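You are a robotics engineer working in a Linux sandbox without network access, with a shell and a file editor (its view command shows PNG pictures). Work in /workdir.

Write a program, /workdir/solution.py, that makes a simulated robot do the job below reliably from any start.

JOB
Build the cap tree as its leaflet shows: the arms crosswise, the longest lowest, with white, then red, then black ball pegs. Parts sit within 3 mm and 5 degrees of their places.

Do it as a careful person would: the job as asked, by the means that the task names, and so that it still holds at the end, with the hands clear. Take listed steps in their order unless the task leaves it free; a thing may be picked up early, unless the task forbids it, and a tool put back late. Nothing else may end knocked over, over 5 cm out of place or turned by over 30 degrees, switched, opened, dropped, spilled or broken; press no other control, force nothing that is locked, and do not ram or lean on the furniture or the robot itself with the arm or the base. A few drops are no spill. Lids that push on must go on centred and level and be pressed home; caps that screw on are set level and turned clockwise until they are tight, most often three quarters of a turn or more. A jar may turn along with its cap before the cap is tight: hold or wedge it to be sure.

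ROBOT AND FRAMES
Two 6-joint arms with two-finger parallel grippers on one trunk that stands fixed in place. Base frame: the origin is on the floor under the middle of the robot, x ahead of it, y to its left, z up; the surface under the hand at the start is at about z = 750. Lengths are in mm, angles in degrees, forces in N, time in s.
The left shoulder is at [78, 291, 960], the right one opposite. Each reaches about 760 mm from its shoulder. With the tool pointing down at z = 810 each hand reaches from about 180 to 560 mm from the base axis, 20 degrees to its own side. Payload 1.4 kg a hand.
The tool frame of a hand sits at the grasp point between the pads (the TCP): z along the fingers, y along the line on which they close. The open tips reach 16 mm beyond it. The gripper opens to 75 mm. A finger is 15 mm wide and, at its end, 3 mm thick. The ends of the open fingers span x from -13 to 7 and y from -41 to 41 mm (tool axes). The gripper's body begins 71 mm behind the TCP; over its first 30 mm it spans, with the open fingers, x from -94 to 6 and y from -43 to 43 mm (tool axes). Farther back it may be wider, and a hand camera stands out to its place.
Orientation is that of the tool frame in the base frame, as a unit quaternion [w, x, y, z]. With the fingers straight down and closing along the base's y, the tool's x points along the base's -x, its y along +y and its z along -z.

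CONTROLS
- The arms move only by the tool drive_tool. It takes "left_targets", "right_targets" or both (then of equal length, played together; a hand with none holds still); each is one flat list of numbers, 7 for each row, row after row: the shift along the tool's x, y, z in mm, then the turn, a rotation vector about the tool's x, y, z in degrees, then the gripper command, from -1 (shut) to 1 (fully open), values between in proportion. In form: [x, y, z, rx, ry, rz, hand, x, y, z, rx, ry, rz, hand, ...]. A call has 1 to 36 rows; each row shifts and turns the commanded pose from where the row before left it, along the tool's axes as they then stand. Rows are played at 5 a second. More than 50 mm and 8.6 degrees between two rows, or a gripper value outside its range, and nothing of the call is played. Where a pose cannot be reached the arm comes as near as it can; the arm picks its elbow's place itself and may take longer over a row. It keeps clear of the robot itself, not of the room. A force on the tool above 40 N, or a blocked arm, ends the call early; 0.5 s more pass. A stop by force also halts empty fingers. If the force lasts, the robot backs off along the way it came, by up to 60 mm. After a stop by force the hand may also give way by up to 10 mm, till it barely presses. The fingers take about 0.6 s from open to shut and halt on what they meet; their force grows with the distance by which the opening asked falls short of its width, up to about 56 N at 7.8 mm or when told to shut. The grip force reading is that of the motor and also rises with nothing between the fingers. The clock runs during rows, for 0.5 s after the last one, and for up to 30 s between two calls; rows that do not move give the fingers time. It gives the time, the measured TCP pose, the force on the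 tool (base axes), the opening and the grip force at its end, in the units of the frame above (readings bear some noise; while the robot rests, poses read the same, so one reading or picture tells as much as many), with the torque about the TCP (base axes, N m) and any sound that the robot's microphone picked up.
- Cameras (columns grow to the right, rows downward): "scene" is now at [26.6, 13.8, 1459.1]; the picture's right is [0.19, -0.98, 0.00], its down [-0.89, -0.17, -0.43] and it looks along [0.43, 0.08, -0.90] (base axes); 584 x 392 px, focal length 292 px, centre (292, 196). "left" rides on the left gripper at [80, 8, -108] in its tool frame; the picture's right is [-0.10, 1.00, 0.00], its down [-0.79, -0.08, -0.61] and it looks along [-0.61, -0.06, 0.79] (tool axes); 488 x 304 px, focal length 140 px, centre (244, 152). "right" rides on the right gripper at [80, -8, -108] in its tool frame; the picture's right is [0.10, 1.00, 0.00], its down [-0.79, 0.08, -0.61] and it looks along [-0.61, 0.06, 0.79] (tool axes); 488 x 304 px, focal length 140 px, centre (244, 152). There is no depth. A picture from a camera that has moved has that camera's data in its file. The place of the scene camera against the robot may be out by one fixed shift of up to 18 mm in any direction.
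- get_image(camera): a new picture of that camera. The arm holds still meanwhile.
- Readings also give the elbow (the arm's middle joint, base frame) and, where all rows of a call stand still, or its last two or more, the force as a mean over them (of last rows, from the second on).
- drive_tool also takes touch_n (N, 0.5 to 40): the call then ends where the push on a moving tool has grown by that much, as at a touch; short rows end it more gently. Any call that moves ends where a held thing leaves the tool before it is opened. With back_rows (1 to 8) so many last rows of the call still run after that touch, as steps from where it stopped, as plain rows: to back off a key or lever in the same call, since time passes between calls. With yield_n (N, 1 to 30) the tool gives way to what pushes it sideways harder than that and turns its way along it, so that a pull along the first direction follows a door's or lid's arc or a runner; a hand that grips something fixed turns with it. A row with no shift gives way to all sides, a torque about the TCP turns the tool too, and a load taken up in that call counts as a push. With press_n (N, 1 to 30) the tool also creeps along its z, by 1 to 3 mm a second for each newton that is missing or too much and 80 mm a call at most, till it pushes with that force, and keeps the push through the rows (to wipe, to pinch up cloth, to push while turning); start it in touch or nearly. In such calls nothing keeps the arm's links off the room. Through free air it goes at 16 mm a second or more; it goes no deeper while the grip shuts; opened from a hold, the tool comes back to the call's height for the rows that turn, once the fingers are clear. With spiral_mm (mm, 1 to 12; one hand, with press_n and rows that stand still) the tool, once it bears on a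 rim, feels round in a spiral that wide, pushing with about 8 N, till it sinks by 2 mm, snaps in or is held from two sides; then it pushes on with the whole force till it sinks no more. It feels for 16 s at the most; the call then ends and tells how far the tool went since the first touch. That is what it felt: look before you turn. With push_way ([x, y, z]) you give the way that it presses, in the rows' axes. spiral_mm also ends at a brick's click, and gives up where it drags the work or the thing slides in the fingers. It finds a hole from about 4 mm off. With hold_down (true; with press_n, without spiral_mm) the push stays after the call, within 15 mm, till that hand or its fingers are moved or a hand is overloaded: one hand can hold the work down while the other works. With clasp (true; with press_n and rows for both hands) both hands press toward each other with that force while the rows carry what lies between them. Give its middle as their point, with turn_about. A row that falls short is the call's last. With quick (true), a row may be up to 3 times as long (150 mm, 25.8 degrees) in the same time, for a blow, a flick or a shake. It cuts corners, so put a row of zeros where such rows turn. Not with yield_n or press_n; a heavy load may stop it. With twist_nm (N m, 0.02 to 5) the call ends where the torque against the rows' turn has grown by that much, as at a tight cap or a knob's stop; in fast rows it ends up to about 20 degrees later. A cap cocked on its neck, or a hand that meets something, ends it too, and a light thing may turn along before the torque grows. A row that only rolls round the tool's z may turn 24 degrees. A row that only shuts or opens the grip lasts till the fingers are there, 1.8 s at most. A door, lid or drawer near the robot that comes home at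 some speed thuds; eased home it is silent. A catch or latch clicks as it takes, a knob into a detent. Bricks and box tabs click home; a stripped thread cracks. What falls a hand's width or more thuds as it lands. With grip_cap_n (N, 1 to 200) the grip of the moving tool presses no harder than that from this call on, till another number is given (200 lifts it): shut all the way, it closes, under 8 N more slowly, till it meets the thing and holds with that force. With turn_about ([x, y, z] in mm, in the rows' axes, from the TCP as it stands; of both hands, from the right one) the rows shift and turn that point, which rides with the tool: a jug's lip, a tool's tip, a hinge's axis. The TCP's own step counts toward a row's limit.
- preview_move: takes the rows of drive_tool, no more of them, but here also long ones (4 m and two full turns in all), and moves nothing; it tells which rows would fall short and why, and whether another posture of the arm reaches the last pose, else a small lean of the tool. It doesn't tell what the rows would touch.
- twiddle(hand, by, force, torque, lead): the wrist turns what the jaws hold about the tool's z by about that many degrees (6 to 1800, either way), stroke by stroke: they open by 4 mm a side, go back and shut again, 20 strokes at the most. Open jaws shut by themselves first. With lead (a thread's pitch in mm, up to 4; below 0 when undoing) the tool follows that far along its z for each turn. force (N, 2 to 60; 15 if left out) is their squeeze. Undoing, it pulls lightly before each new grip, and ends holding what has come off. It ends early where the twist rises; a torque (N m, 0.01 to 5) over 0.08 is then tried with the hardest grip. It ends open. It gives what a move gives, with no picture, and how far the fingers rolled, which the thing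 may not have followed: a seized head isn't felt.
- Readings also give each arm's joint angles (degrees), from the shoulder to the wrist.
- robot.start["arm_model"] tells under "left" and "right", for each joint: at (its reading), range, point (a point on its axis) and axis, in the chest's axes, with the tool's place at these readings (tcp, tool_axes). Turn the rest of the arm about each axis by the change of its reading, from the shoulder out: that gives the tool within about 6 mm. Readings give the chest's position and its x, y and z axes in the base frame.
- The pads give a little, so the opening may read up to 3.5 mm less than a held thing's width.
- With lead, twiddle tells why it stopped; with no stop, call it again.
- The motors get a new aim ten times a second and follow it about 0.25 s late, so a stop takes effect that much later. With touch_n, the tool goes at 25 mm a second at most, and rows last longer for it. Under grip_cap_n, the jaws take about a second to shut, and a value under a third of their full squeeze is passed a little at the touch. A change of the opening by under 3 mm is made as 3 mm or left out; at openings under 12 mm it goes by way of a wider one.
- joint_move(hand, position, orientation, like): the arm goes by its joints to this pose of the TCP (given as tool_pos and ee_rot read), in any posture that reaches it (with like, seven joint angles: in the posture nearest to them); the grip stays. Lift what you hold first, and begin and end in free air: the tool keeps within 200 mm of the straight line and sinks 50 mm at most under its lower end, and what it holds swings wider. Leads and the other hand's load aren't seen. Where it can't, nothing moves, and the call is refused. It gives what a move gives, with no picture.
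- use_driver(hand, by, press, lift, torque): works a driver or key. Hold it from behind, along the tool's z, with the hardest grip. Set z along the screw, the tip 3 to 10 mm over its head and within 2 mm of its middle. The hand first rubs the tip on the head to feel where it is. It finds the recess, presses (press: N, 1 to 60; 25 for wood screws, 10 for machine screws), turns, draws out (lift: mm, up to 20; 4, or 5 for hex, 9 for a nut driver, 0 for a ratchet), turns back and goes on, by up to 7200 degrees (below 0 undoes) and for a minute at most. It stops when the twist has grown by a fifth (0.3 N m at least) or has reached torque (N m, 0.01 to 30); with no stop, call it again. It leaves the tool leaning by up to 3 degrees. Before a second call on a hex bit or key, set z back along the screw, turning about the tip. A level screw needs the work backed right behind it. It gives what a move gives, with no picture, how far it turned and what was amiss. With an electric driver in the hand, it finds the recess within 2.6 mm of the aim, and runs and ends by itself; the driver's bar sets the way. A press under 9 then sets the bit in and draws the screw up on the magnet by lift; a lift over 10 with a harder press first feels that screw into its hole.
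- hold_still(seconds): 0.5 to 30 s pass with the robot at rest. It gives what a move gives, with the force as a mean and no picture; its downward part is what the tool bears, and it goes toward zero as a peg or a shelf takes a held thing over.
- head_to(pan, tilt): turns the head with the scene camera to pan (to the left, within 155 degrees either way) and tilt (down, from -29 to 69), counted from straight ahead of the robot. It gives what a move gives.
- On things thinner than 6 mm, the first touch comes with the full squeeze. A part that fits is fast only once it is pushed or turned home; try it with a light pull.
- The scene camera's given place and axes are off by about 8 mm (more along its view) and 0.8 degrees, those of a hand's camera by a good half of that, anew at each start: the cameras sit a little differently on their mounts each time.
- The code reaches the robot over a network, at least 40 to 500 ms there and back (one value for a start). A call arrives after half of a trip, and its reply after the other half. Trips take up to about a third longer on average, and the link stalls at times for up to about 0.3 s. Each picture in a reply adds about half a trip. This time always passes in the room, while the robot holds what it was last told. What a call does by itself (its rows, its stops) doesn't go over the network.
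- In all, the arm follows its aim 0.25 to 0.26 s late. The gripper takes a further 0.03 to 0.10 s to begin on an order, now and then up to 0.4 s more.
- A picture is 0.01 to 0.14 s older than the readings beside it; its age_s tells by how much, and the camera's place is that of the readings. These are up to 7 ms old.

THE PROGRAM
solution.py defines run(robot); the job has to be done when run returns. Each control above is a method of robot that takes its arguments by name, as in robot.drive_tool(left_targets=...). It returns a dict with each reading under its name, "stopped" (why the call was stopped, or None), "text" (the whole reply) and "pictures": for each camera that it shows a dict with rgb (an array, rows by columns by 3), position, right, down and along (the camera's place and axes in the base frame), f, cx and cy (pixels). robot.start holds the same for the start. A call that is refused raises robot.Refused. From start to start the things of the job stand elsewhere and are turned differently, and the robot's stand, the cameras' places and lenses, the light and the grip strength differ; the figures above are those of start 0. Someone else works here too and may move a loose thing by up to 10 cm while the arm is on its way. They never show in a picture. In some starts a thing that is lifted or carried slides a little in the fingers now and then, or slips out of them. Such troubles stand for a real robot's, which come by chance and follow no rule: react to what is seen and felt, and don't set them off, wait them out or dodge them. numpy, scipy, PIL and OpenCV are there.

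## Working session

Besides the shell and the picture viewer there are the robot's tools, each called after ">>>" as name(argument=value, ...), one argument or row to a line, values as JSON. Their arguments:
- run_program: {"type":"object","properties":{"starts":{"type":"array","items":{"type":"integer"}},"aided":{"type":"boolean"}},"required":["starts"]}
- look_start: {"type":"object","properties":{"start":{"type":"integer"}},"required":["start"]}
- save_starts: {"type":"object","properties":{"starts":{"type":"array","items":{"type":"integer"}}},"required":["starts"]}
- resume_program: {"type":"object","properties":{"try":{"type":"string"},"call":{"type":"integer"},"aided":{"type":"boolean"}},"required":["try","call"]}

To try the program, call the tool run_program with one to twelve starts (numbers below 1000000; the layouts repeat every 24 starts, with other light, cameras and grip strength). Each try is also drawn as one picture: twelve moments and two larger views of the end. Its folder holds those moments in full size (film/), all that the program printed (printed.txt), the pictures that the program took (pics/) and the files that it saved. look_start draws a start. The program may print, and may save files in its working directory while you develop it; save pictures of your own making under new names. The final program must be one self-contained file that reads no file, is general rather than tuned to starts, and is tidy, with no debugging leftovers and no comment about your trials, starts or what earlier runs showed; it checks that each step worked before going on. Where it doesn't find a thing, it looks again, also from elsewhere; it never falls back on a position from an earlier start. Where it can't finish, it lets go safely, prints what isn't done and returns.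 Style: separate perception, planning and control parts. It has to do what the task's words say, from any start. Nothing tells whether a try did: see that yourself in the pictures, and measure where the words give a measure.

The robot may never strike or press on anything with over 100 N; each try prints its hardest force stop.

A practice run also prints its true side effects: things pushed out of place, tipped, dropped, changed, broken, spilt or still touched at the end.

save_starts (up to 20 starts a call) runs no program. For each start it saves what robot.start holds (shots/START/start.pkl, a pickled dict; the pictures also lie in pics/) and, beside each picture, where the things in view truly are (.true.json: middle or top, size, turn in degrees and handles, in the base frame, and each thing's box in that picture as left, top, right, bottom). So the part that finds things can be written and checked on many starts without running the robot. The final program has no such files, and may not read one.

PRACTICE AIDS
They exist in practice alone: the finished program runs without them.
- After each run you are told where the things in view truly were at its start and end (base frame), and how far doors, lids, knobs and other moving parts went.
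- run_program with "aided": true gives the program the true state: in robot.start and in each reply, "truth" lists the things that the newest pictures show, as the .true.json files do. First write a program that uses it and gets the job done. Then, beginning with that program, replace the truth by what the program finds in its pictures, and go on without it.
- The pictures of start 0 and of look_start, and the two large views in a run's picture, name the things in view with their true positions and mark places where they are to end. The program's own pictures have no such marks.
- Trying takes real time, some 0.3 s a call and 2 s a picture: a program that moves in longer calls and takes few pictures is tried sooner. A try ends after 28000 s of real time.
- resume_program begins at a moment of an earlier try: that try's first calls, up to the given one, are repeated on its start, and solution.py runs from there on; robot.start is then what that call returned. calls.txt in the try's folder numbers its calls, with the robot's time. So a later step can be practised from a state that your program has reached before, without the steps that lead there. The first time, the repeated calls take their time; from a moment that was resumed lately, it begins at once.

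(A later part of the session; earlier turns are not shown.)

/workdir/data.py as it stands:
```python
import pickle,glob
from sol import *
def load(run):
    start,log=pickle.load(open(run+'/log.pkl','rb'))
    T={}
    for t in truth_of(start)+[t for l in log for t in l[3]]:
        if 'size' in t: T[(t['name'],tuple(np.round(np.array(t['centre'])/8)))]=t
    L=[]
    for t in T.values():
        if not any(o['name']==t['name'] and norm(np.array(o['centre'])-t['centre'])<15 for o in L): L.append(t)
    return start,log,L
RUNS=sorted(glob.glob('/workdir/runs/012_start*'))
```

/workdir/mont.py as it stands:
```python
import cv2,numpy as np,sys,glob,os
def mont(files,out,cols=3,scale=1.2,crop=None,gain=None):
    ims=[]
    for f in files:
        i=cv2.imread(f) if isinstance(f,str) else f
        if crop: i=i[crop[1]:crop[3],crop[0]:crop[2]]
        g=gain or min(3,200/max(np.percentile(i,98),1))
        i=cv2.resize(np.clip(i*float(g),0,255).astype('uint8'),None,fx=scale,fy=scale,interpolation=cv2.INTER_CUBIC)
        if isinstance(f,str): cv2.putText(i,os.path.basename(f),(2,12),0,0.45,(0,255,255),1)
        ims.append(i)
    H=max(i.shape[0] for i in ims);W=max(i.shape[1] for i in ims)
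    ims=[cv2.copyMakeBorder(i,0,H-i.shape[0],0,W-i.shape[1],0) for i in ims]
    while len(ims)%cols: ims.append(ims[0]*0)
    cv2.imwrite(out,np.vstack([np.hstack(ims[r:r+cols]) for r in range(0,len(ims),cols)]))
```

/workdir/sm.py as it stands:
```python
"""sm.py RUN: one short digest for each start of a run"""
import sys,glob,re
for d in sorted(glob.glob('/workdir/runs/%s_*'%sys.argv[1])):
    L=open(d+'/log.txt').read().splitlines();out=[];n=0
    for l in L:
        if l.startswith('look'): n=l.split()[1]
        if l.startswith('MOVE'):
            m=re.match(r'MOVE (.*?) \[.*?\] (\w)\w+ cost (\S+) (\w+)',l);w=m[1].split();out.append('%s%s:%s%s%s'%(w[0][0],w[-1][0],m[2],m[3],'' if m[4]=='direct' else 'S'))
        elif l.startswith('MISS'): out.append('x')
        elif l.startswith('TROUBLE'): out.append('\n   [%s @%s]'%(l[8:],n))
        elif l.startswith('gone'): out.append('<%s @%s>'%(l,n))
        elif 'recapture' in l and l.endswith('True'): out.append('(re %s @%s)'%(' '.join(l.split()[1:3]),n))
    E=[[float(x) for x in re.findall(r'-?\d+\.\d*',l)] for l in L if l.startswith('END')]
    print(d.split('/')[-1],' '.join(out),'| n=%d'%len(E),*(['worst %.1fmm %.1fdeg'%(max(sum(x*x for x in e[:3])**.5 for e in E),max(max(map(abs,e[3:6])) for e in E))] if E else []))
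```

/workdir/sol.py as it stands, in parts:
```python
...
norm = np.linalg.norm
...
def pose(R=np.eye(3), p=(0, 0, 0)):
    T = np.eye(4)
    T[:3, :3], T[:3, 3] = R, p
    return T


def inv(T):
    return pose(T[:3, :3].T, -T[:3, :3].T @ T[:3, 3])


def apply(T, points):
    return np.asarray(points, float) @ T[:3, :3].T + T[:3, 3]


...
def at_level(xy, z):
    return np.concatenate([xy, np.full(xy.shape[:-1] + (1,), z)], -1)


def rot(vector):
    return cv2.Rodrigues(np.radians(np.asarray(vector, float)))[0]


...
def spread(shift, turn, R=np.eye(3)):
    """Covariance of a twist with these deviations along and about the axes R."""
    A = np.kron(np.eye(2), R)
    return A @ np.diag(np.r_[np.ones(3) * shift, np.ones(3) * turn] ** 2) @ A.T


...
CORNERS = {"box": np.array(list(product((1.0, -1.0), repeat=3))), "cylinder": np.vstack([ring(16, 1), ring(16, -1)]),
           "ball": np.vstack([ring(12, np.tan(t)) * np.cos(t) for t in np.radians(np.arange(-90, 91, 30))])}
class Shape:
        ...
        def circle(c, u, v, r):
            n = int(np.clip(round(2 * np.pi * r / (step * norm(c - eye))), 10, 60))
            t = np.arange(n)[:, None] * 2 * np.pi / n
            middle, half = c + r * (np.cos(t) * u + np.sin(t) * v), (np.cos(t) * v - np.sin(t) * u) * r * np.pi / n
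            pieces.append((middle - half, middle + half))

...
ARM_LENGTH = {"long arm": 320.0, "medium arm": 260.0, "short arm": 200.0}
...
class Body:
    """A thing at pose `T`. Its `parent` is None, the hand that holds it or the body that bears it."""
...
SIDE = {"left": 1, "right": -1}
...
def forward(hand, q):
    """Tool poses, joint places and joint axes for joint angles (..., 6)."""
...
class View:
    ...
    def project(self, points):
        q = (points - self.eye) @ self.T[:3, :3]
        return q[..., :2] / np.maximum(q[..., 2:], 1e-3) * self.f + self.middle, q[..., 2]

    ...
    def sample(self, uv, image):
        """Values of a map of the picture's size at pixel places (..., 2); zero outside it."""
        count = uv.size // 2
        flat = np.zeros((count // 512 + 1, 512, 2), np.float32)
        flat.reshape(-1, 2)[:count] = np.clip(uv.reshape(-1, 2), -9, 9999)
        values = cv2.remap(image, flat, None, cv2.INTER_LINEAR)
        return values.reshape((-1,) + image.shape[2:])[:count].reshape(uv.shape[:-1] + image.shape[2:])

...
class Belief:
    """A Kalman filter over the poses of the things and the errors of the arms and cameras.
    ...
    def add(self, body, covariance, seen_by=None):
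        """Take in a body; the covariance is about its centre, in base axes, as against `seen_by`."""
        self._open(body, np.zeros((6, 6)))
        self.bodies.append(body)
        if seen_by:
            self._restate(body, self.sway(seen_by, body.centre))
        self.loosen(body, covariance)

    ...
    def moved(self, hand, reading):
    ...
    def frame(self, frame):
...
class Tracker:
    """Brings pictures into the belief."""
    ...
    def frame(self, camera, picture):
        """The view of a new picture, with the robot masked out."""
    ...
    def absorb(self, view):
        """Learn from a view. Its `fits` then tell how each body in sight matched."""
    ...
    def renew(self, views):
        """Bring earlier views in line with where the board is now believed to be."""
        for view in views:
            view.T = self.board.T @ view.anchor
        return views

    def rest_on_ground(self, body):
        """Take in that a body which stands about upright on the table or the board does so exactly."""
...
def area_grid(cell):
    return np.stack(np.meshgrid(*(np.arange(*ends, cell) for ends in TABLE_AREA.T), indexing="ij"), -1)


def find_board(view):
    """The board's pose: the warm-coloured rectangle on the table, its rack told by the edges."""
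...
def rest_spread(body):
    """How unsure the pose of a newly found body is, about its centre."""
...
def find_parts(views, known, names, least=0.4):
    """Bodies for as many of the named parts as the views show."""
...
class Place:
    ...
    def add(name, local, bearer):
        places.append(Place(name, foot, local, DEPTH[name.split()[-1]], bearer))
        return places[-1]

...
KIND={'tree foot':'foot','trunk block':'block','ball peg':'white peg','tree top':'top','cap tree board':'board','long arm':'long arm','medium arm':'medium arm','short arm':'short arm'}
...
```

>>> run_program(
  starts=[44,24,41],
  aided=true,
)

```text
start 44: the program crashed; ended at 532 s after 334 calls; force stops 0; side effects: none; picture: runs/015_start44/film.png
truly, at the start (base frame, mm): tree foot middle [389.0, -27.0, 819.0], turned -90.0 degrees; long arm middle [369.0, 183.0, 765.0], turned 0.0 degrees; ball peg middle [243.0, -192.0, 790.0], turned -90.0 degrees; ball peg middle [315.0, -267.0, 790.0], turned -90.0 degrees; trunk block middle [537.0, -96.0, 810.0], turned -135.0 degrees; medium arm middle [388.0, 268.0, 765.0], turned 173.0 degrees; ball peg middle [453.0, -241.0, 788.0], turned 92.0 degrees; ball peg middle [240.0, -466.0, 766.0], turned -175.0 degrees; trunk block middle [375.0, -334.0, 810.0], turned 27.0 degrees; short arm middle [369.0, 118.0, 765.0], turned 0.0 degrees; ball peg middle [305.0, -347.0, 780.0], turned -90.0 degrees; ball peg middle [315.0, -192.0, 790.0], turned -90.0 degrees; tree top middle [510.0, -311.0, 796.0], turned -50.0 degrees; cap tree board middle [369.0, -27.0, 761.0], turned -90.0 degrees; cap brush middle [459.0, -478.0, 766.0], turned -62.0 degrees; cap tree leaflet middle [687.0, 57.0, 883.0],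 turned -88.0 degrees
truly, at the end (base frame, mm): tree foot middle [389.0, -27.0, 819.0], turned -90.0 degrees; long arm middle [388.0, -27.0, 855.0], turned 0.0 degrees; ball peg middle [245.0, -28.0, 879.0], turned -178.0 degrees; ball peg middle [532.0, -26.0, 879.0], turned -11.0 degrees; trunk block middle [389.0, -27.0, 914.0], turned -90.0 degrees; medium arm middle [389.0, -27.0, 941.0], turned 90.0 degrees; ball peg middle [388.0, -141.0, 965.0], turned 151.0 degrees; ball peg middle [390.0, 88.0, 965.0], turned 109.0 degrees; trunk block middle [388.0, -27.0, 1000.0], turned 0.0 degrees; short arm middle [369.0, 118.0, 765.0], turned 0.0 degrees; ball peg middle [305.0, -347.0, 780.0], turned -90.0 degrees; ball peg middle [315.0, -192.0, 790.0], turned -90.0 degrees; tree top middle [510.0, -311.0, 796.0], turned -50.0 degrees; box lid middle [513.0, 458.0, 850.0], turned -88.0 degrees; baseball cap middle [522.0, 464.0, 799.0], its own corners [[373.0, 530.0, 765.0], [383.0, 380.0, 763.0], [593.0, 388.0, 765.0], [650.0, 557.0, 812.0]], 68% lying open; baseball cap middle [544.0, 454.0, 824.0], its own corners [[415.0, 534.0, 788.0], [415.0, 391.0, 777.0], [623.0, 380.0, 810.0], [620.0, 516.0, 832.0]], 71% lying open
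truly, parts that move: lint roller roll turns from 0 (shut) to 360 (open) degrees: 0 at the start, 0 to 0 on the way, 0 at the end
Trying again: no free way for the right arm.
Trying again: no free way for the right arm.
Trying again: no free way for the right arm.
Traceback (most recent call last):
  File "solution.py", line 2210, in build
    if self._step():
       ~~~~~~~~~~^^
  File "solution.py", line 2234, in _step
    self._carry_out(*self._next_move())
    ~~~~~~~~~~~~~~~^^^^^^^^^^^^^^^^^^^^
  File "solution.py", line 2265, in _carry_out
    handler.pick(move.grip)
    ~~~~~~~~~~~~^^^^^^^^^^^
  File "solution.py", line 2021, in pick
    self.rig.travel(self.hand, self.belief.joints_for(self.hand, tool(STANDOFF)))
    ~~~~~~~~~~~~~~~^^^^^^^^^^^^^^^^^^^^^^^^^^^^^^^^^^^^^^^^^^^^^^^^^^^^^^^^^^^^^^
  File "solution.py", line 1831, in travel
    self._go(hand, goal)
    ~~~~~~~~^^^^^^^^^^^^
  File "solution.py", line 1841, in _go
    raise Trouble(f"no free way for the {hand} arm")
<run_path>.Trouble: no free way for the right arm

During handling of the above exception, another exception occurred:

Traceback (most recent call last):
  File "solution.py", line 2297, in run
    job.build()
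    ~~~~~~~~~^^
  File "solution.py", line 2219, in build
    self._recover()
    ~~~~~~~~~~~~~^^
  File "solution.py", line 2285, in _recover
    handler.back_off()
    ~~~~~~~~~~~~~~~~^^
  File "solution.py", line 2188, in back_off
    self.arm.slide(ways[margins.argmax()])
    ~~~~~~~~~~~~~~^^^^^^^^^^^^^^^^^^^^^^^^
  File "solution.py", line 1774, in slide
    raise Trouble(f"the {self.hand} hand does not reach that far")
<run_path>.Trouble: the right hand does not reach that far

start 24: the program ran to its end; ended at 961 s after 536 calls; force stops 0; side effects: none; picture: runs/015_start24/film.png
truly, at the start (base frame, mm): tree foot middle [343.0, 88.0, 819.0], turned 94.0 degrees; long arm middle [365.0, 330.0, 765.0], turned 0.0 degrees; ball peg middle [241.0, -175.0, 788.0], turned 180.0 degrees; ball peg middle [299.0, -159.0, 788.0], turned -15.0 degrees; trunk block middle [539.0, 105.0, 810.0], turned 120.0 degrees; medium arm middle [365.0, 395.0, 765.0], turned 0.0 degrees; ball peg middle [384.0, -45.0, 790.0], turned -90.0 degrees; ball peg middle [182.0, -102.0, 780.0], turned 139.0 degrees; trunk block middle [454.0, -180.0, 810.0], turned 5.0 degrees; short arm middle [365.0, 265.0, 765.0], turned 0.0 degrees; ball peg middle [590.0, -109.0, 766.0], turned -59.0 degrees; ball peg middle [312.0, -45.0, 790.0], turned -90.0 degrees; tree top middle [517.0, -189.0, 796.0], turned -179.0 degrees; cap tree board middle [365.0, 120.0, 761.0], turned -90.0 degrees; cap brush middle [459.0, -328.0, 766.0], turned -62.0 degrees; lint roller roll middle [472.0, -507.0, 776.0], turned to 0.0 degrees (shut 0.0, open 360.0)
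truly, at the end (base frame, mm): tree foot middle [343.0, 88.0, 819.0], turned 94.0 degrees; long arm middle [343.0, 88.0, 855.0], turned 4.0 degrees; ball peg middle [486.0, 99.0, 879.0], turned -103.0 degrees; ball peg middle [199.0, 77.0, 879.0], turned 67.0 degrees; trunk block middle [343.0, 89.0, 1000.0], turned 95.0 degrees; medium arm middle [343.0, 88.0, 941.0], turned -85.0 degrees; ball peg middle [334.0, 202.0, 963.0], turned 179.0 degrees; ball peg middle [182.0, -102.0, 780.0], turned 139.0 degrees; trunk block middle [343.0, 88.0, 914.0], turned 95.0 degrees; short arm middle [365.0, 265.0, 765.0], turned 0.0 degrees; ball peg middle [590.0, -109.0, 766.0], turned -59.0 degrees; ball peg middle [312.0, -45.0, 790.0], turned -90.0 degrees; tree top middle [517.0, -189.0, 796.0], turned -179.0 degrees; lint roller roll middle [472.0, -507.0, 776.0], turned to 0.0 degrees (shut 0.0, open 360.0); cap brush middle [459.0, -328.0, 766.0], turned -62.0 degrees; lint roller middle [465.0, -558.0, 776.0], turned 82.0 degrees
truly, parts that move: lint roller roll turns from 0 (shut) to 360 (open) degrees: 0 at the start, 0 to 0 on the way, 0 at the end
Trying again: the long arm does not sit right.
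Trying again: the red peg is not where it was.
Trying again: the red peg is not where it was.
Trying again: the red peg is not where it was.
Trying again: the red peg is not where it was.
Trying again: the red peg is not where it was.
Trying again: the red peg is not where it was.
Trying again: the red peg is not where it was.
Trying again: the red peg is not where it was.
Trying again: the red peg is not where it was.
Trying again: the red peg is not where it was.
Trying again: the red peg is not where it was.
Trying again: the red peg is not where it was.
Trying again: the red peg is not where it was.
Trying again: the red peg is not where it was.
Not done: red peg, short arm, top, black peg, black peg
pics 163 t 961

start 41: the program crashed; ended at 438 s after 305 calls; force stops 1, the hardest at 44 N; side effects: cap box was pushed out of place; picture: runs/015_start41/film.png
truly, at the start (base frame, mm): tree foot middle [432.0, 2.0, 819.0], turned -96.0 degrees; long arm middle [467.0, 230.0, 765.0], turned 0.0 degrees; ball peg middle [505.0, -278.0, 788.0], turned -66.0 degrees; ball peg middle [391.0, -278.0, 788.0], turned 45.0 degrees; trunk block middle [681.0, 15.0, 796.0], turned 98.0 degrees; medium arm middle [516.0, 337.0, 764.0], turned -10.0 degrees; ball peg middle [487.0, -145.0, 790.0], turned -90.0 degrees; ball peg middle [287.0, -216.0, 780.0], turned 58.0 degrees; trunk block middle [576.0, -147.0, 810.0], turned -40.0 degrees; short arm middle [467.0, 165.0, 765.0], turned 0.0 degrees; ball peg middle [487.0, -220.0, 790.0], turned -90.0 degrees; ball peg middle [415.0, -145.0, 790.0], turned -90.0 degrees; tree top middle [569.0, -275.0, 796.0], turned 2.0 degrees; cap tree board middle [467.0, 20.0, 761.0], turned -90.0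 degrees; box lid middle [613.0, 508.0, 850.0], turned -88.0 degrees; baseball cap middle [622.0, 514.0, 799.0], its own corners [[473.0, 580.0, 765.0], [483.0, 430.0, 763.0], [693.0, 438.0, 765.0], [750.0, 607.0, 812.0]], 68% lying open
truly, at the end (base frame, mm): tree foot middle [432.0, 2.0, 819.0], turned -96.0 degrees; long arm middle [432.0, 2.0, 855.0], turned -5.0 degrees; ball peg middle [576.0, -10.0, 879.0], turned -62.0 degrees; ball peg middle [289.0, 14.0, 879.0], turned 97.0 degrees; trunk block middle [432.0, 2.0, 1000.0], turned 173.0 degrees; medium arm middle [432.0, 1.0, 941.0], turned -96.0 degrees; ball peg middle [487.0, -145.0, 790.0], turned -90.0 degrees; ball peg middle [287.0, -216.0, 780.0], turned 58.0 degrees; trunk block middle [432.0, 2.0, 914.0], turned -7.0 degrees; short arm middle [467.0, 165.0, 765.0], turned 0.0 degrees; ball peg middle [487.0, -220.0, 790.0], turned -90.0 degrees; ball peg middle [415.0, -145.0, 790.0], turned -90.0 degrees; tree top middle [569.0, -275.0, 796.0], turned 2.0 degrees; cap brush middle [559.0, -428.0, 766.0], turned -62.0 degrees; lint roller roll middle [572.0, -607.0, 776.0], turned to 0.0 degrees (shut 0.0, open 360.0); lint roller middle [565.0, -658.0, 776.0], turned 82.0 degrees
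truly, parts that move: lint roller roll turns from 0 (shut) to 360 (open) degrees: 0 at the start, 0 to 0 on the way, 0 at the end
Trying again: the block lies otherwise than thought.
Trying again: the left hand met something.
Trying again: the left arm was stopped on its way (left hand out of reach, approached as far as the arm can).
Traceback (most recent call last):
  File "solution.py", line 2210, in build
    if self._step():
       ~~~~~~~~~~^^
  File "solution.py", line 2234, in _step
    self._carry_out(*self._next_move())
    ~~~~~~~~~~~~~~~^^^^^^^^^^^^^^^^^^^^
  File "solution.py", line 2265, in _carry_out
    handler.pick(move.grip)
    ~~~~~~~~~~~~^^^^^^^^^^^
  File "solution.py", line 2021, in pick
    self.rig.travel(self.hand, self.belief.joints_for(self.hand, tool(STANDOFF)))
    ~~~~~~~~~~~~~~~^^^^^^^^^^^^^^^^^^^^^^^^^^^^^^^^^^^^^^^^^^^^^^^^^^^^^^^^^^^^^^
  File "solution.py", line 1831, in travel
    self._go(hand, goal)
    ~~~~~~~~^^^^^^^^^^^^
  File "solution.py", line 1842, in _go
    self.arms[hand].follow(path, 26.0 if self.held(hand) else 38.0)
    ~~~~~~~~~~~~~~~~~~~~~~^^^^^^^^^^^^^^^^^^^^^^^^^^^^^^^^^^^^^^^^^
  File "solution.py", line 1768, in follow
    raise Trouble(f"the {self.hand} arm was stopped on its way ({stopped})")
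<run_path>.Trouble: the left arm was stopped on its way (left hand out of reach, approached as far as the arm can)

During handling of the above exception, another exception occurred:

Traceback (most recent call last):
  File "solution.py", line 2297, in run
    job.build()
    ~~~~~~~~~^^
  File "solution.py", line 2219, in build
    self._recover()
    ~~~~~~~~~~~~~^^
  File "solution.py", line 2285, in _recover
    handler.back_off()
    ~~~~~~~~~~~~~~~~^^
  File "solution.py", line 2188, in back_off
    self.arm.slide(ways[margins.argmax()])
    ~~~~~~~~~~~~~~^^^^^^^^^^^^^^^^^^^^^^^^
  File "solution.py", line 1774, in slide
    raise Trouble(f"the {self.hand} hand does not reach that far")
<run_path>.Trouble: the left hand does not reach that far
```

```bash
cd /workdir; python3 sm.py 015 | cut -c1-300 | uniq -w 30; echo; grep -E "MOVE|TROUBLE|PLAN" runs/015_start44/log.txt | tail -5; echo; grep -B7 -A3 "does not sit right" runs/015_start24/log.txt | cut -c1-200; grep -m1 -B4 -A8 "red peg is not where" runs/015_start24/log.txt | cut -c1-200; echo; grep -B12 -A8 "met something" runs/015_start41/log.txt | cut -c1-220
```

```text
015_start24 bb:l3.5S la:l0.3 (re long arm @22) 
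   [the long arm does not sit right @22] la:l1.0 (re long arm @25) bb:r0.0 wp:l0.0 wp:l0.0 x x ma:l0.5 (re medium arm @65) bb:l0.0 rp:l3.5 
   [the red peg is not where it was @74] rp:l3.6 
015_start41 bb:r12.4S 
   [the block lies otherwise than thought @11] bb:r12.4S (re block here @15) la:l0.2 x x bb:r0.0 wp:r0.5 x wp:r0.0 x ma:l1.3 
   [the left hand met something @56] ma:l1.3 x (re medium arm @65) bb:r1.7 rp:l0.0 
   [the left arm was stopped on its way (left hand out of reach, approached as far as the arm can) @73] | n=0
015_start44 la:l0.3 bb:r0.3 x wp:r0.2 (re white peg @31) x x x wp:r0.0 ma:l0.7 (re medium arm @52) (re medium arm @55) bb:r0.0 rp:r4.4 x rp:r0.0 sa:r3.7 
   [no free way for the right arm @81] sa:r3.7 

MOVE short arm [372.8 117.4 765.3] right cost 3.7 direct griptilt 50 op 51 z [ 77.  -2. -64.] [ 77.  -1. -64.]
TROUBLE no free way for the right arm
PLAN sa 3.7 tt 0.1 bp 0.0 bp 1.0
MOVE short arm [372.8 117.4 765.3] right cost 3.7 direct griptilt 50 op 51 z [ 77.  -2. -64.] [ 77.  -1. -64.]
TROUBLE no free way for the right arm

play left 1 {} lag [-1.4  1.  -1.  -0.2  0.5 -0.3] F [ 0.7 -0.7  2.5] gap 33.60 None None
   down long arm off [ 1.  -0.  -0.4 -0.  -0.2  0.4] bt 0.3 relerr [ 0.9 -0.2 -0.4 -0.6  0.1]
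play left 3 {} lag [ 0.2  0.4  0.2  0.   0.2 -0.2] F [ 0.3 -0.2  0.7] gap 51.50 None None
play left 6 {} lag [ 0.1 -0.2  0.9  0.2 -0.1 -0.1] F [ 0.6 -0.1 -0.9] gap 51.50 None None
look 22 left t169 reg 0.81 bb:77/95 la:91/92 ff:76/95 ma:92/53 sa:91/72 bb:80/83 tt:82/82 wp:67/79 rp:87/83 bp:77/88 bp:95/78
   recapture long arm here 41.8 0.91 best 60.4 0.94 c0.93 [ 2.6 -0.6  0.7 -9.9 -0.4 -0.1] True
   after long arm off [  2.3  -2.   -0.3 -10.5  -0.7   0.3] bt 0.2 relerr [ 2.2 -0.9 -0.4 -0.7 10.1]
TROUBLE the long arm does not sit right
play left 3 {} lag [ 0.  -0.1  0.9  0.2 -0.1 -0.1] F [-0.4 -0.6 -1.2] gap 51.50 None None
play left 6 {} lag [ 1.1  1.4  0.9  0.3 -0.2 -0.1] F [-0.1 -0.2 -0.8] gap 51.50 None None
PLAN la 1.0 bb 0.0 wp 0.0 wp 0.0 ma 0.4 bb 0.0 rp 3.7 rp 2.9 sa 4.0 tt 0.5 bp 2.0 bp 4.3
play left 17 {} lag [-1.2  1.1 -0.3  0.   0.1 -0.1] F [ 0.4 -0.8  0.7] gap 55.00 None None
look 74 left t491 reg 0.63 bb:86/94 la:82/65 ff:69/85 bb:83/84
   recapture red peg here 0.0 0.00 best 0.0 0.00 c0.00 [0. 0. 0. 0. 0. 0.] False
   confirm q0.00 c0.00 red peg [178.2 -99.3 792.1] tilt 0 err [-1.5  0.5  0.6 -0.   0.5]
TROUBLE the red peg is not where it was
play left 3 {} lag [-1.1  1.  -0.4  0.   0.1 -0.1] F [ 0.6 -0.2  0.3] gap 55.00 None None
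play left 6 {} lag [-1.1  1.8  1.  -0.2  0.1 -0.3] F [-0.2  0.9 -1. ] gap 55.00 None None
play left 23 {} lag [ 1.3  1.3  0.2 -0.  -0.3 -0.4] F [-1.2 -1.  -0.7] gap 55.00 None None
look 75 scene t498 reg 0.79 bb:81/94 la:77/80 ff:77/96 ma:82/79 sa:78/88 bb:72/95 bb:71/92 tt:75/77 wp:95/99 wp:70/93 rp:83/88 bp:93/77 bp:88/65
play left 25 {} lag [ 0.3  0.2  0.4 -0.1 -0.2 -0.1] F [-0.7 -0.9  0.1] gap 55.00 None None
look 76 left t502 reg 0.79 bb:94/98 ff:58/97 ma:77/85 sa:91/92
play left 4 {} lag [ 0.4  0.6  1.2 -0.3 -0.1  0.1] F [1.4 1.8 0.7] gap 55.00 None None
look 77 left t504 reg 0.73 bb:94/99 ff:61/90 sa:77/94

   recapture white peg here 13.3 0.80 best 13.6 0.80 c0.96 [-1.7  0.5  1.4  0.5 -0.3 -0.4] False
   after white peg off [-1.2  0.7  0.6  1.8 -0.1 -0. ] bt 2.3 relerr [-1.7  1.2  1.1 -0.5 -1.8]
PLAN ma 1.3 bb 1.7 rp 0.0 rp 0.6 sa 4.7 tt 0.5 bp 0.2 bp 2.3
MOVE medium arm [507.4 335.6 763.3] left cost 1.3 direct griptilt 40 op 51 z [ 63. -26. -73.] [ -7. -64. -77.]
play left 3 {} lag [ 0.1  0.3  0.3 -0.1 -0.2 -0. ] F [ 0.4  1.1 -0.6] gap 51.50 None None
play right 26 {} lag [ 0.2  1.6 -0.7  0.1 -0.6  0.1] F [0.2 0.4 1.4] gap 56.00 None None
play left 14 {} lag [-13.    3.6 -14.4   0.1   4.6   1.7] F [-4.4 -3.3 14.1] gap 51.00 None None
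look 56 left t392 reg 0.69 bb:81/96 la:96/80 ff:49/62 ma:90/91 sa:61/82 tt:84/58 wp:79/89
   recapture medium arm here 36.5 0.91 best 36.7 0.91 c0.92 [-0.1  0.1  0.3 -0.2  0.2  0.2] False
   confirm q0.91 c0.92 medium arm [507.3 335.6 763.5] tilt 10 err [-1.3  2.1 -0.5 -0.4  0.6]
play left 5 {} lag [-47.  -12.9 -44.3  -4.9  14.    2.3] F [-6.5 -2.9 26.9] gap 51.00 None None
play left 5 {} lag [-94.9 -31.5 -89.2 -11.5  28.1   3.2] F [-1.2 -2.3  7. ] gap 51.50 stopped in row 3 (left hand): the force on the tool passed its limit at 44 N (the readings are from after the stop); the commanded pos
TROUBLE the left hand met something
play left 3 {} lag [ 1.   0.3  1.4  0.2 -0.4  0.1] F [-1.2 -1.2  8. ] gap 51.50 None None
play left 6 {} lag [10.4  2.7 15.7  2.  -5.  -0.9] F [ 0.4  0.6 -1.4] gap 51.50 None None
PLAN ma 1.3 bb 1.7 rp 0.0 rp 0.6 sa 4.6 tt 0.5 bp 0.2 bp 2.3
MOVE medium arm [507.3 335.6 763.5] left cost 1.3 direct griptilt 40 op 51 z [ 63. -26. -73.] [ -7. -64. -77.]
play left 3 {} lag [10.5  2.5 15.9  2.  -5.  -1. ] F [ 0.1  0.8 -1. ] gap 51.50 None None
play left 3 {} lag [14.   2.9  9.1  1.7 -4.6 -0.8] F [ 0.  -0.4  0.4] gap 51.50 None None
look 57 left t419 reg 0.75 bb:67/80 ma:88/87 sa:79/81
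   recapture medium arm here 44.4 0.89 best 44.4 0.89 c0.87 [ 0.  -0.2  0.1 -0.3  0.1 -0. ] False
```

```bash
cd /workdir; grep -m1 -o "stopped in row.*" runs/015_start41/log.txt | cut -c1-500; grep -A22 "met something" runs/015_start41/log.txt | grep play | cut -c1-110 | tail -8; tail -4 runs/015_start41/log.txt | cut -c1-200; ls runs/015_start41/film; python3 - <<'E'
from mont import mont
import glob
r='runs/015_start41/'
mont([r+'o056_left.jpg',r+'o002_left.jpg','runs/015_start24/o074_left.jpg',r+'pics/005_scene.png'],'v/m.png',2,0.75,gain=1)
E
```

```text
stopped in row 3 (left hand): the force on the tool passed its limit at 44 N (the readings are from after the stop); the commanded pose is now the measured one None
play left 3 {} lag [14.   2.9  9.1  1.7 -4.6 -0.8] F [ 0.  -0.4  0.4] gap 51.50 None None
play left 4 {} lag [18.3  5.1 12.   1.8 -4.9 -0.7] F [-0.3  0.4  1. ] gap 51.50 None None
play left 1 {} lag [17.6  5.1 12.5  2.  -4.8 -0.7] F [-1.2 -0.8 -0.5] gap 51.50 None None
play left 2 {} lag [20.8  4.5 13.7  2.  -5.1 -0.4] F [-2.  -0.6  1.1] gap 51.50 None None
play left 1 {} lag [20.3  4.6 13.7  1.7 -5.2 -0.5] F [-0.8 -0.7  0.4] gap 51.50 None None
play left 3 {} lag [19.9  4.7 14.1  1.7 -5.2 -0.8] F [0.  0.1 0.1] gap 33.60 None None
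play left 3 {} lag [19.1  5.2 19.4  1.9 -5.5 -0.7] F [ 0.6  1.  -0.7] gap 33.60 None None
play left 27 {} lag [-7.2  0.4 -2.8  2.  -4.9 -0.9] F [ 4.7 -1.5  0.8] gap 33.60 None None
play right 18 {} lag [-2.4  1.8 -0.4 -0.  -0.6  0.2] F [ 0.7 -0.6  0.2] gap 52.40 None None
play left 30 {} lag [  -1.5 -559.7 -138.    -6.3  -31.9  -27.1] F [-1.9  0.  -1.4] gap 55.40 None left hand out of reach, approached as far as the arm can
TROUBLE the left arm was stopped on its way (left hand out of reach, approached as far as the arm can)
play left 3 {} lag [ 0.  -0.1 -0.1  0.  -0.   0. ] F [-1.3  0.5 -0.5] gap 55.40 None None
00_0s.png
01_23s.png
02_47s.png
03_80s.png
04_103s.png
05_142s.png
06_167s.png
07_211s.png
08_249s.png
09_311s.png
10_369s.png
11_438s.png
```

View /workdir/v/m.png

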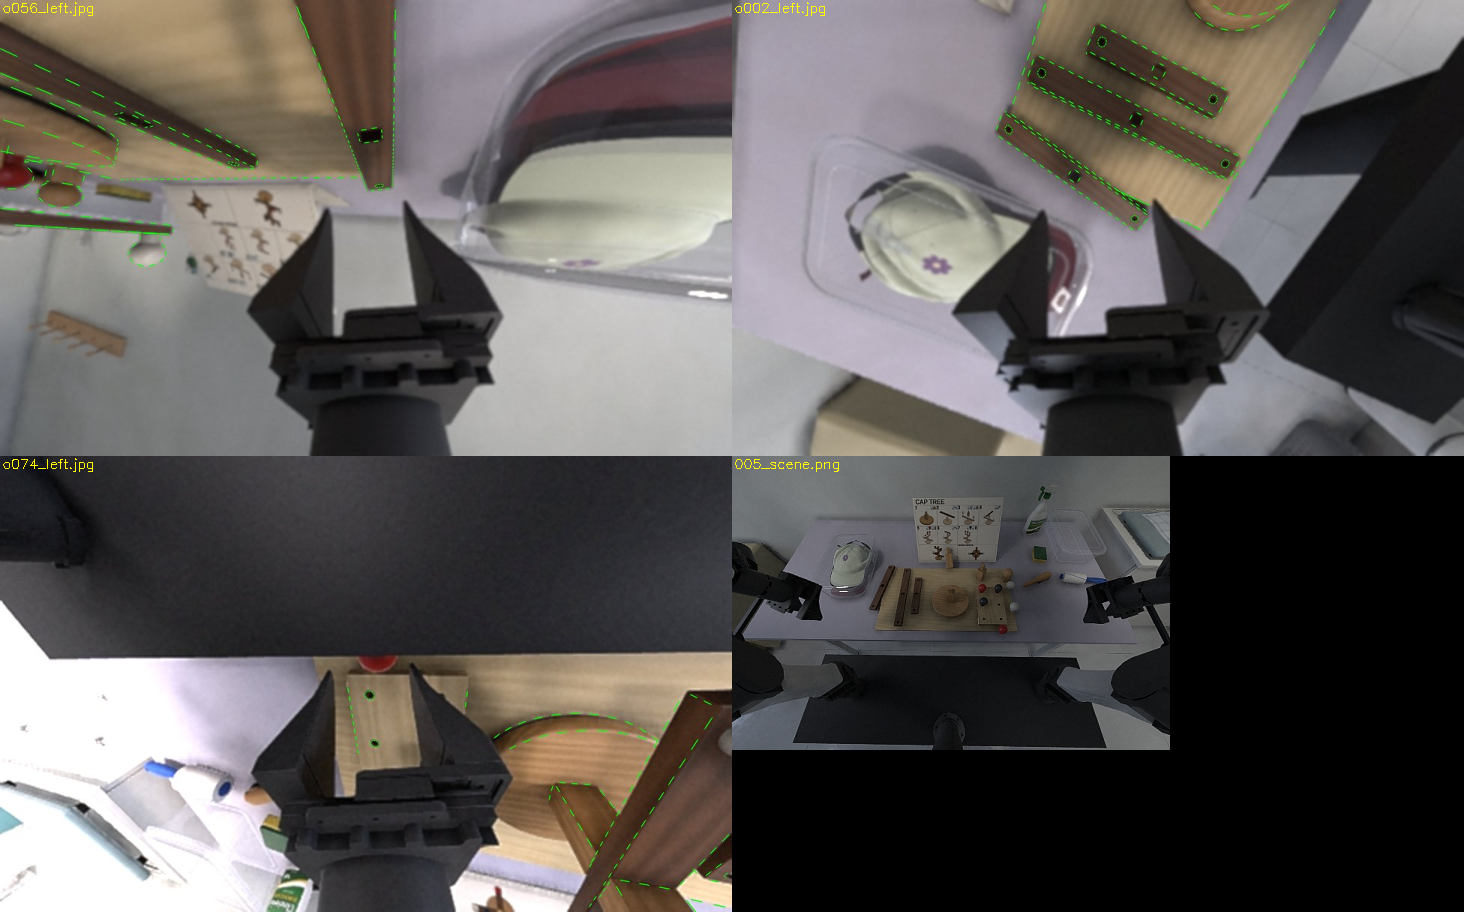

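View /workdir/runs/015_start41/film.png

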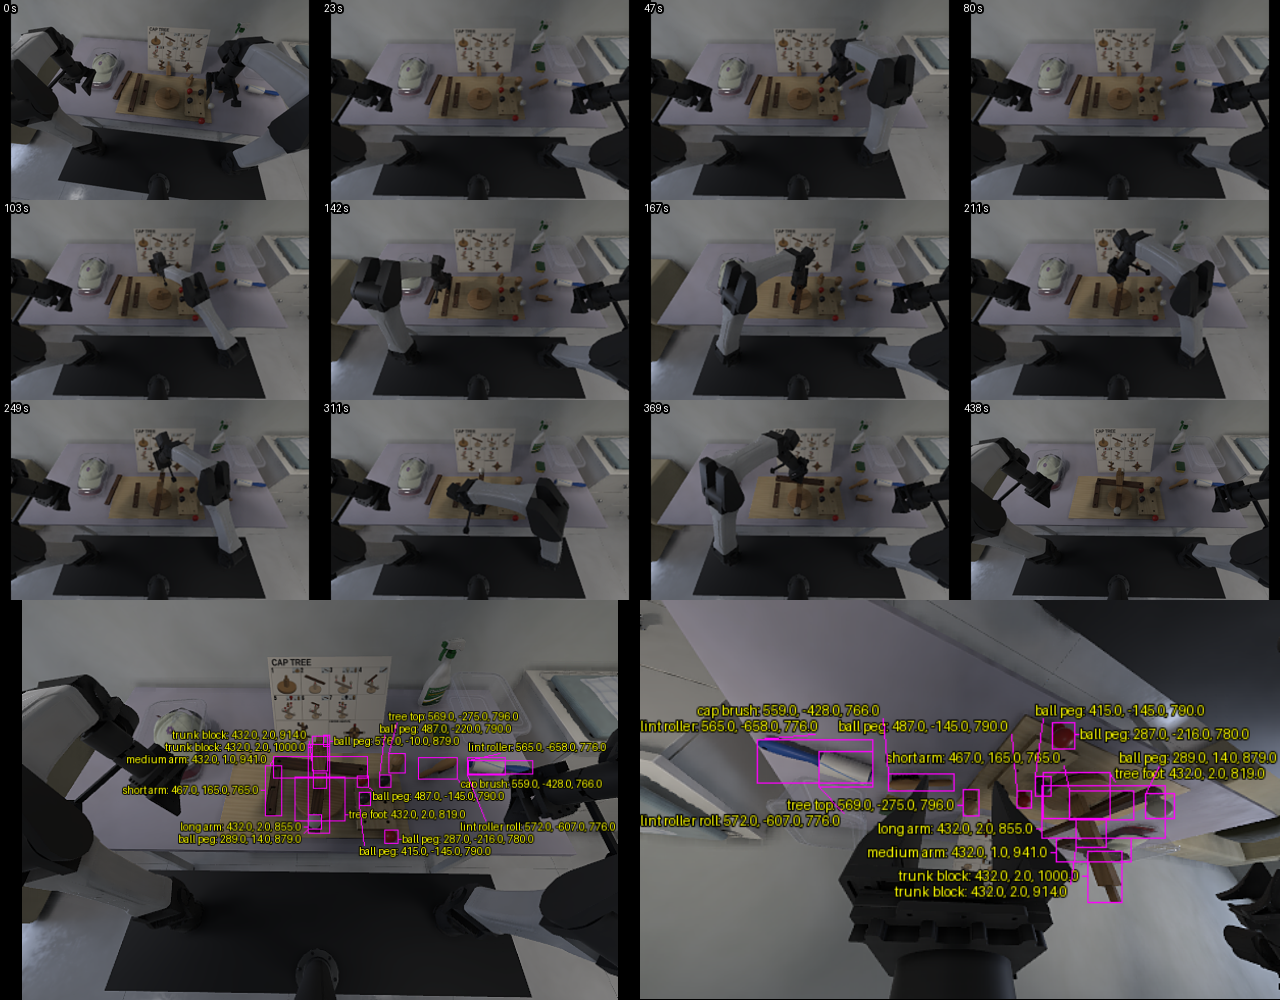

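```bash
cd /workdir; export OMP_NUM_THREADS=1; cat > t12.py <<'E'
from data import *
from mont import mont
import json
ims=[]
for n in ('29','34','41','43','24','38'):
    start,log,L=load('runs/012_start'+n);B,C=pickle.load(open('v/state%s.pkl'%n,'rb'))
    h=(C.field<0).sum(2)*8
    im=cv2.applyColorMap(np.uint8(np.clip(np.sqrt(h/288)*255,0,255)),cv2.COLORMAP_TURBO)[::-1,::-1];im=cv2.resize(im,None,fx=3,fy=3,interpolation=0)
    def poly(P,c): cv2.polylines(im,[cv2.convexHull(np.int32(np.c_[720-P[:,1],860-P[:,0]]/8*3))],True,c,1)
    for b in B.bodies:
        for H in b.shape.hulls: poly(apply(b.T,H),(255,255,255))
    for t in L:
        if t['name'] not in KIND:
            if n=='41': print(t)
            poly(apply(pose(rot(t['yaw']*Z),t['centre']),CORNERS['box']*np.array(t['size'])/2),(255,0,255))
    ims.append(im)
mont(ims,'v/m.png',3,1,gain=1)
E
python3 t12.py | cut -c1-200
```

```text
{'name': 'box lid', 'centre': [613.0, 508.0, 850.0], 'size': [233.0, 367.0, 15.0], 'yaw': -88.0, 'tilt': 0, 'foot_top_z': [842.0, 858.0]}
{'name': 'cap brush', 'centre': [559.0, -428.0, 766.0], 'size': [175.0, 38.0, 32.0], 'yaw': -62.0, 'tilt': 0, 'foot_top_z': [750.0, 782.0]}
```

View /workdir/v/m.png

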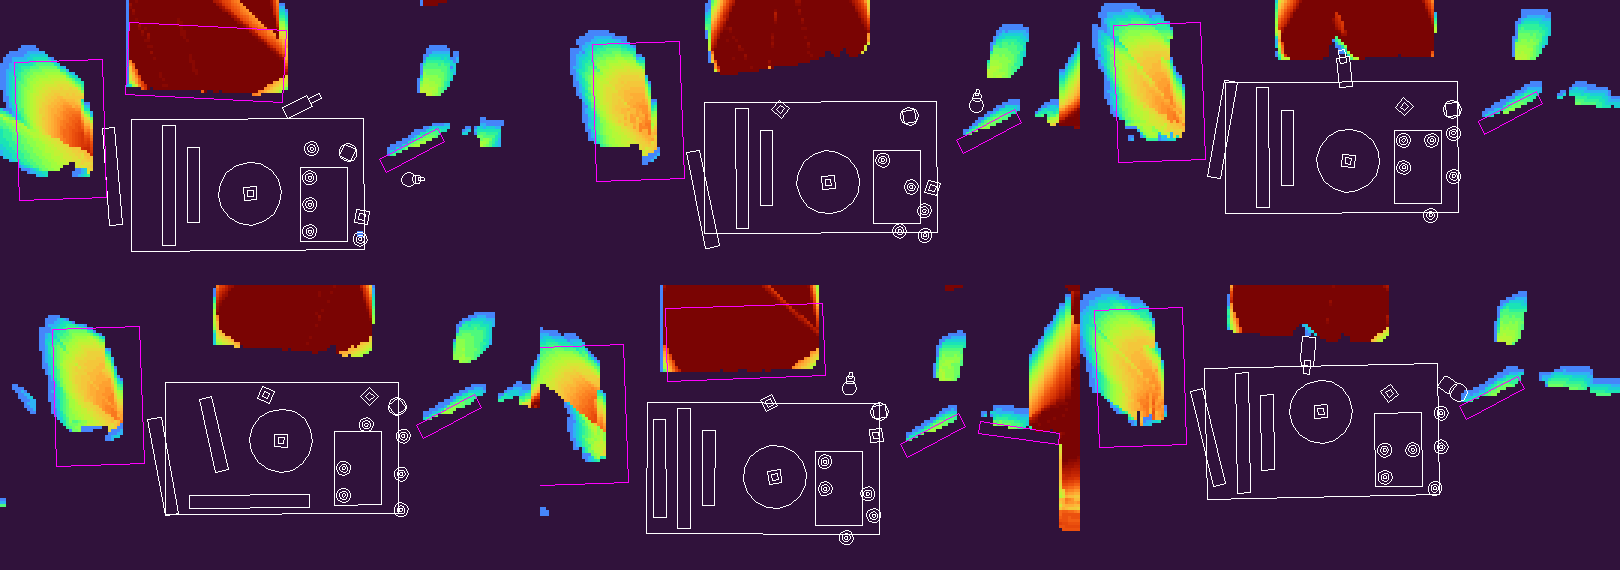

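```bash
cd /workdir; export OMP_NUM_THREADS=1; cat > t13.py <<'E'
from data import *
from mont import mont
import sys
ims=[];out={}
for run in RUNS:
    start,log,L=load(run);B=Belief(start);tr=Tracker(B);views=[]
    for k,(c,J,p,_) in enumerate(log):
        if k in(1,4): continue
        for h in SIDE: B.moved(h,forward(h,J[h])[0])
        v=tr.frame(c,p)
        if k==0:
            bd=Body('board',find_board(v));B.add(bd,spread(6,1),('camera','scene'));tr.rest_on_ground(bd);tr.absorb(v)
            for b in find_parts([v],B.bodies,['foot',*ARM_LENGTH]): B.add(b,rest_spread(b),bd);tr.rest_on_ground(b)
        views.append(tr.absorb(v))
    tr.renew(views);t={t['name']:t for t in L};tb=t['cap tree board'];D=bd.T@inv(pose(rot((tb['yaw']+90)*Z),[*tb['centre'][:2],750]))
    lid=t.get('box lid');T=lid and D@pose(rot((lid['yaw']+90)*Z),[*lid['centre'][:2],750])
    print(run[-2:],lid and (inv(bd.T)@T)[:2,3],lid and lid['yaw'],lid and lid['size'])
    for v in views: v.fits={};v.registration=None
    out[run[-2:]]=(views,B.bodies,T)
pickle.dump(out,open('v/lid.pkl','wb'))
E
python3 t13.py; cat > t14.py <<'E'
from data import *
from mont import mont
out=pickle.load(open('v/lid.pkl','rb'));ims=[]
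for n in ('29','41','43'):
    views,bodies,T=out[n]
    for v in (views[0],views[2]):
        uv=v.project(apply(T,CORNERS['box']*[184,117,0]+100*Z))[0];c=np.clip(uv.mean(0),[90,70],[v.free.shape[1]-90,v.free.shape[0]-70]);s=1 if v.camera=='scene' else 1.7
        im=cv2.resize(np.clip(v.rgb[...,::-1]*1.25,0,255).astype('uint8'),None,fx=4,fy=4,interpolation=cv2.INTER_CUBIC)
        for p in uv: cv2.circle(im,tuple(np.int32((p+.5)*4)),4,(0,255,0),1)
        x,y=np.int32(np.maximum(c-[65*s,55*s],0)*4);ims.append(cv2.resize(im[y:y+int(440*s),x:x+int(520*s)],(520,440)))
mont(ims[::2]+ims[1::2],'v/m.png',3,1,gain=1)
E
python3 t14.py
```

```text
24 [148. 488.] -88.0 [233.0, 367.0, 15.0]
26 [137.4 494.5] -88.0 [233.0, 367.0, 15.0]
28 [148. 488.] -88.0 [233.0, 367.0, 15.0]
29 [150. 488.] -88.0 [233.0, 367.0, 15.0]
34 [147. 496.] -88.0 [233.0, 367.0, 15.0]
36 [136.4 508.1] -88.0 [233.0, 367.0, 15.0]
38 [155.4 480.4] -88.0 [233.0, 367.0, 15.0]
39 [148. 488.] -88.0 [233.0, 367.0, 15.0]
41 [146. 488.] -88.0 [233.0, 367.0, 15.0]
43 [148. 488.] -88.0 [233.0, 367.0, 15.0]
44 [144. 485.] -88.0 [233.0, 367.0, 15.0]
46 [148. 488.] -88.0 [233.0, 367.0, 15.0]
```

View /workdir/v/m.png

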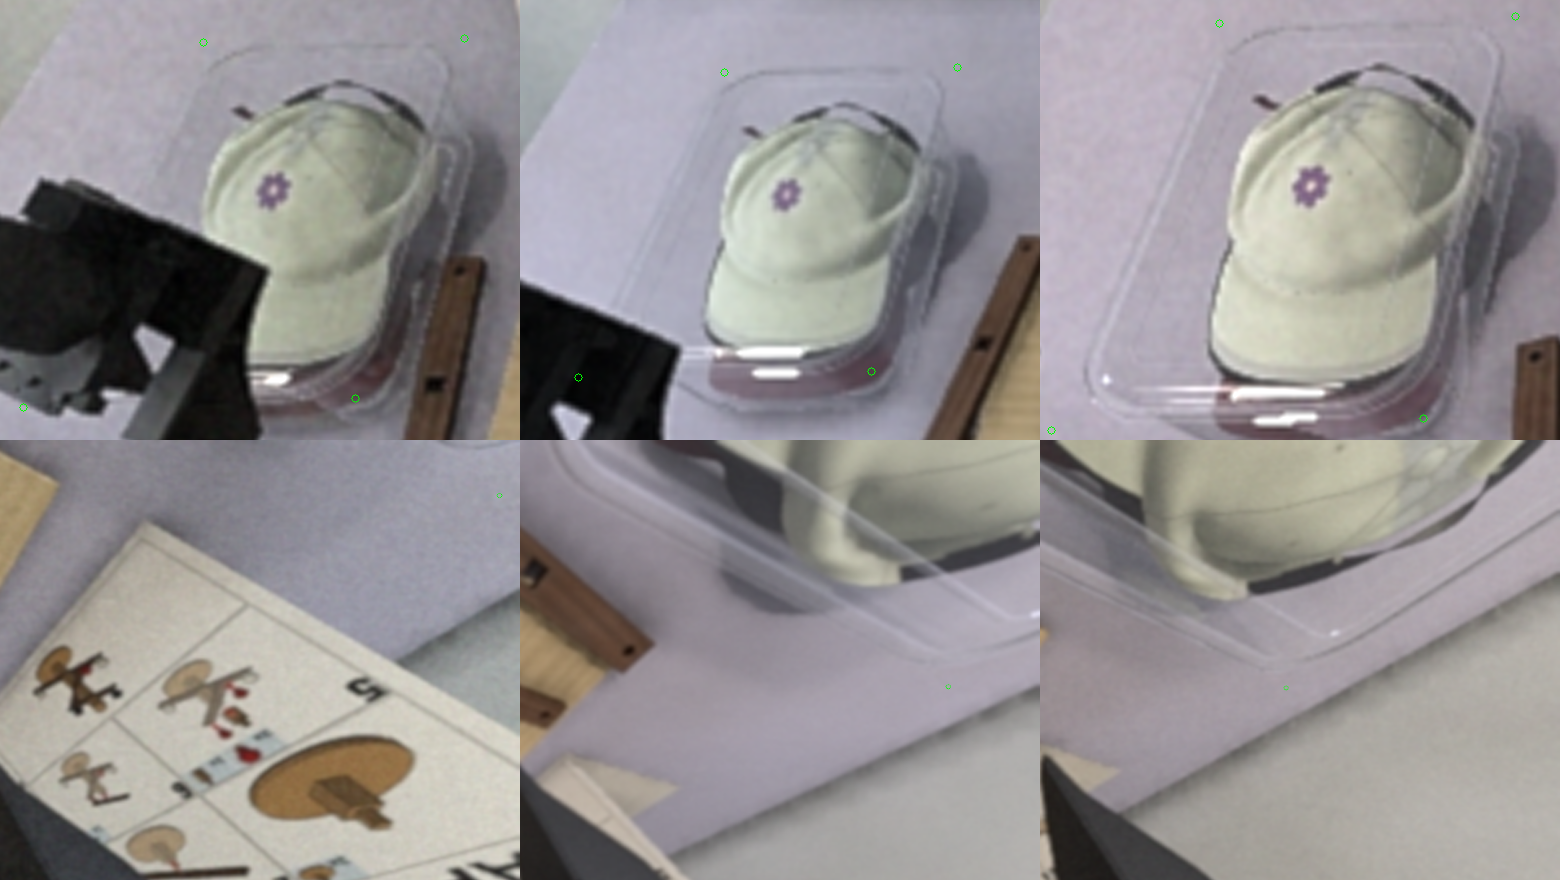

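```bash
cd /workdir; export OMP_NUM_THREADS=1; cat > t15.py <<'E'
from data import *
from mont import mont
import time
out=pickle.load(open('v/lid.pkl','rb'));ims=[]
HALF=np.array([181.0,114]);RAD=42
def lid_dist(p):
    q=np.abs(p[...,:2])-HALF+RAD
    return norm(np.maximum(q,0),axis=-1)+np.minimum(q.max(-1),0)-RAD
def find(views,z=850):
    cell=4.0;grid=area_grid(cell);lines=0;filled=0;wt=1e-3
    for v in views:
        t=v.tones[...,0];table=cv2.erode(cv2.blur(v.shares['table'],(3,3))*v.free,np.ones((3,3)))
        ridge=(cv2.GaussianBlur(t,(0,0),0.5)-cv2.GaussianBlur(t,(0,0),2))**2
        noise=np.median(ridge[table>0.7])
        uv,d=v.project(at_level(grid,z));w=v.sample(uv,np.float32(v.free))*(d>60)
        lines=lines+w*v.sample(uv,table*(ridge/(ridge+8*noise)-0.15));filled=filled+w*v.sample(uv,1-v.shares['table']-v.shares['board']);wt=wt+w
    lines=np.float32(lines/wt);filled=np.float32(filled/wt)
    around=at_level(np.stack(np.mgrid[-65:66,-65:66],-1)*cell,0);G=[]
    for yaw in range(0,180,2):
        d=lid_dist(around@rot(yaw*Z));rim=np.float32(np.exp(-0.5*((d+3)/4)**2));outer=np.float32((d>6)&(d<24));core=np.float32(d<-70)
        m=cv2.filter2D(lines,-1,rim/rim.sum()-outer/outer.sum(),borderType=0)
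        f=cv2.filter2D(filled,-1,core/core.sum(),borderType=0)
        m=m*(f>0.5)
        G.append((m.max(),yaw,*grid.reshape(-1,2)[m.argmax()]))
    G.sort(reverse=True);b=G[0];sec=next(g for g in G if abs((g[1]-b[1]+90)%180-90)>10)
    return b,sec[0],lines
for n,(views,bodies,T) in out.items():
    r=[]
    for vs in (views[:1],views):
        t=time.time();b,s,lines=find(vs);r.append('%.2f/%.2f e %s dy %.0f'%(b[0],s,np.array(b[2:])-T[:2,3],(b[1]-np.degrees(np.arctan2(T[1,0],T[0,0]))+90)%180-90))
        if n in('29','41','24'): ims.append(cv2.cvtColor(np.uint8(np.clip((lines[::-1,::-1]+.15)*300,0,255)),8))
    print(n,*r,'%.1fs'%(time.time()-t))
mont(ims[::2]+ims[1::2],'v/m.png',3,1.4,gain=1)
E
python3 t15.py
```

```text
24 0.17/0.16 e [ 15.8 -16.2] dy 56 0.12/0.11 e [-28.2 -64.2] dy 22 0.7s
26 0.21/0.19 e [-52.5 -65.5] dy -8 0.08/0.07 e [-48.5 -65.5] dy -6 0.7s
28 0.18/0.17 e [-29.9 -78.9] dy 15 0.12/0.12 e [-29.9 -74.9] dy 17 0.6s
29 0.15/0.12 e [-50.4 -43.9] dy -2 0.10/0.08 e [-82.4 -91.9] dy 82 0.7s
34 0.18/0.17 e [-3.1 -6.9] dy 6 0.11/0.08 e [-3.1 -2.9] dy 4 0.6s
36 0.16/0.15 e [ 16.4 -15.3] dy 56 0.10/0.10 e [4.4 0.7] dy -2 0.6s
38 0.19/0.19 e [ 16.7 -13.1] dy 58 0.12/0.10 e [ 4.7 10.9] dy -4 0.6s
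39 0.20/0.19 e [-42.9 -49.6] dy 3 0.11/0.09 e [-78.9 -25.6] dy 75 0.6s
41 0.18/0.16 e [-39.2 -74.6] dy 2 0.09/0.09 e [-47.2 -58.6] dy -4 0.6s
43 0.15/0.15 e [-27.7 -63.4] dy 8 0.10/0.09 e [ 0.3 -3.4] dy 4 0.6s
44 0.21/0.16 e [-39.8 -65.5] dy 11 0.13/0.12 e [  4.2 -17.5] dy 11 0.6s
46 0.19/0.17 e [-44.4 -46.6] dy 2 0.18/0.13 e [ 3.6 -2.6] dy 2 0.7s
```

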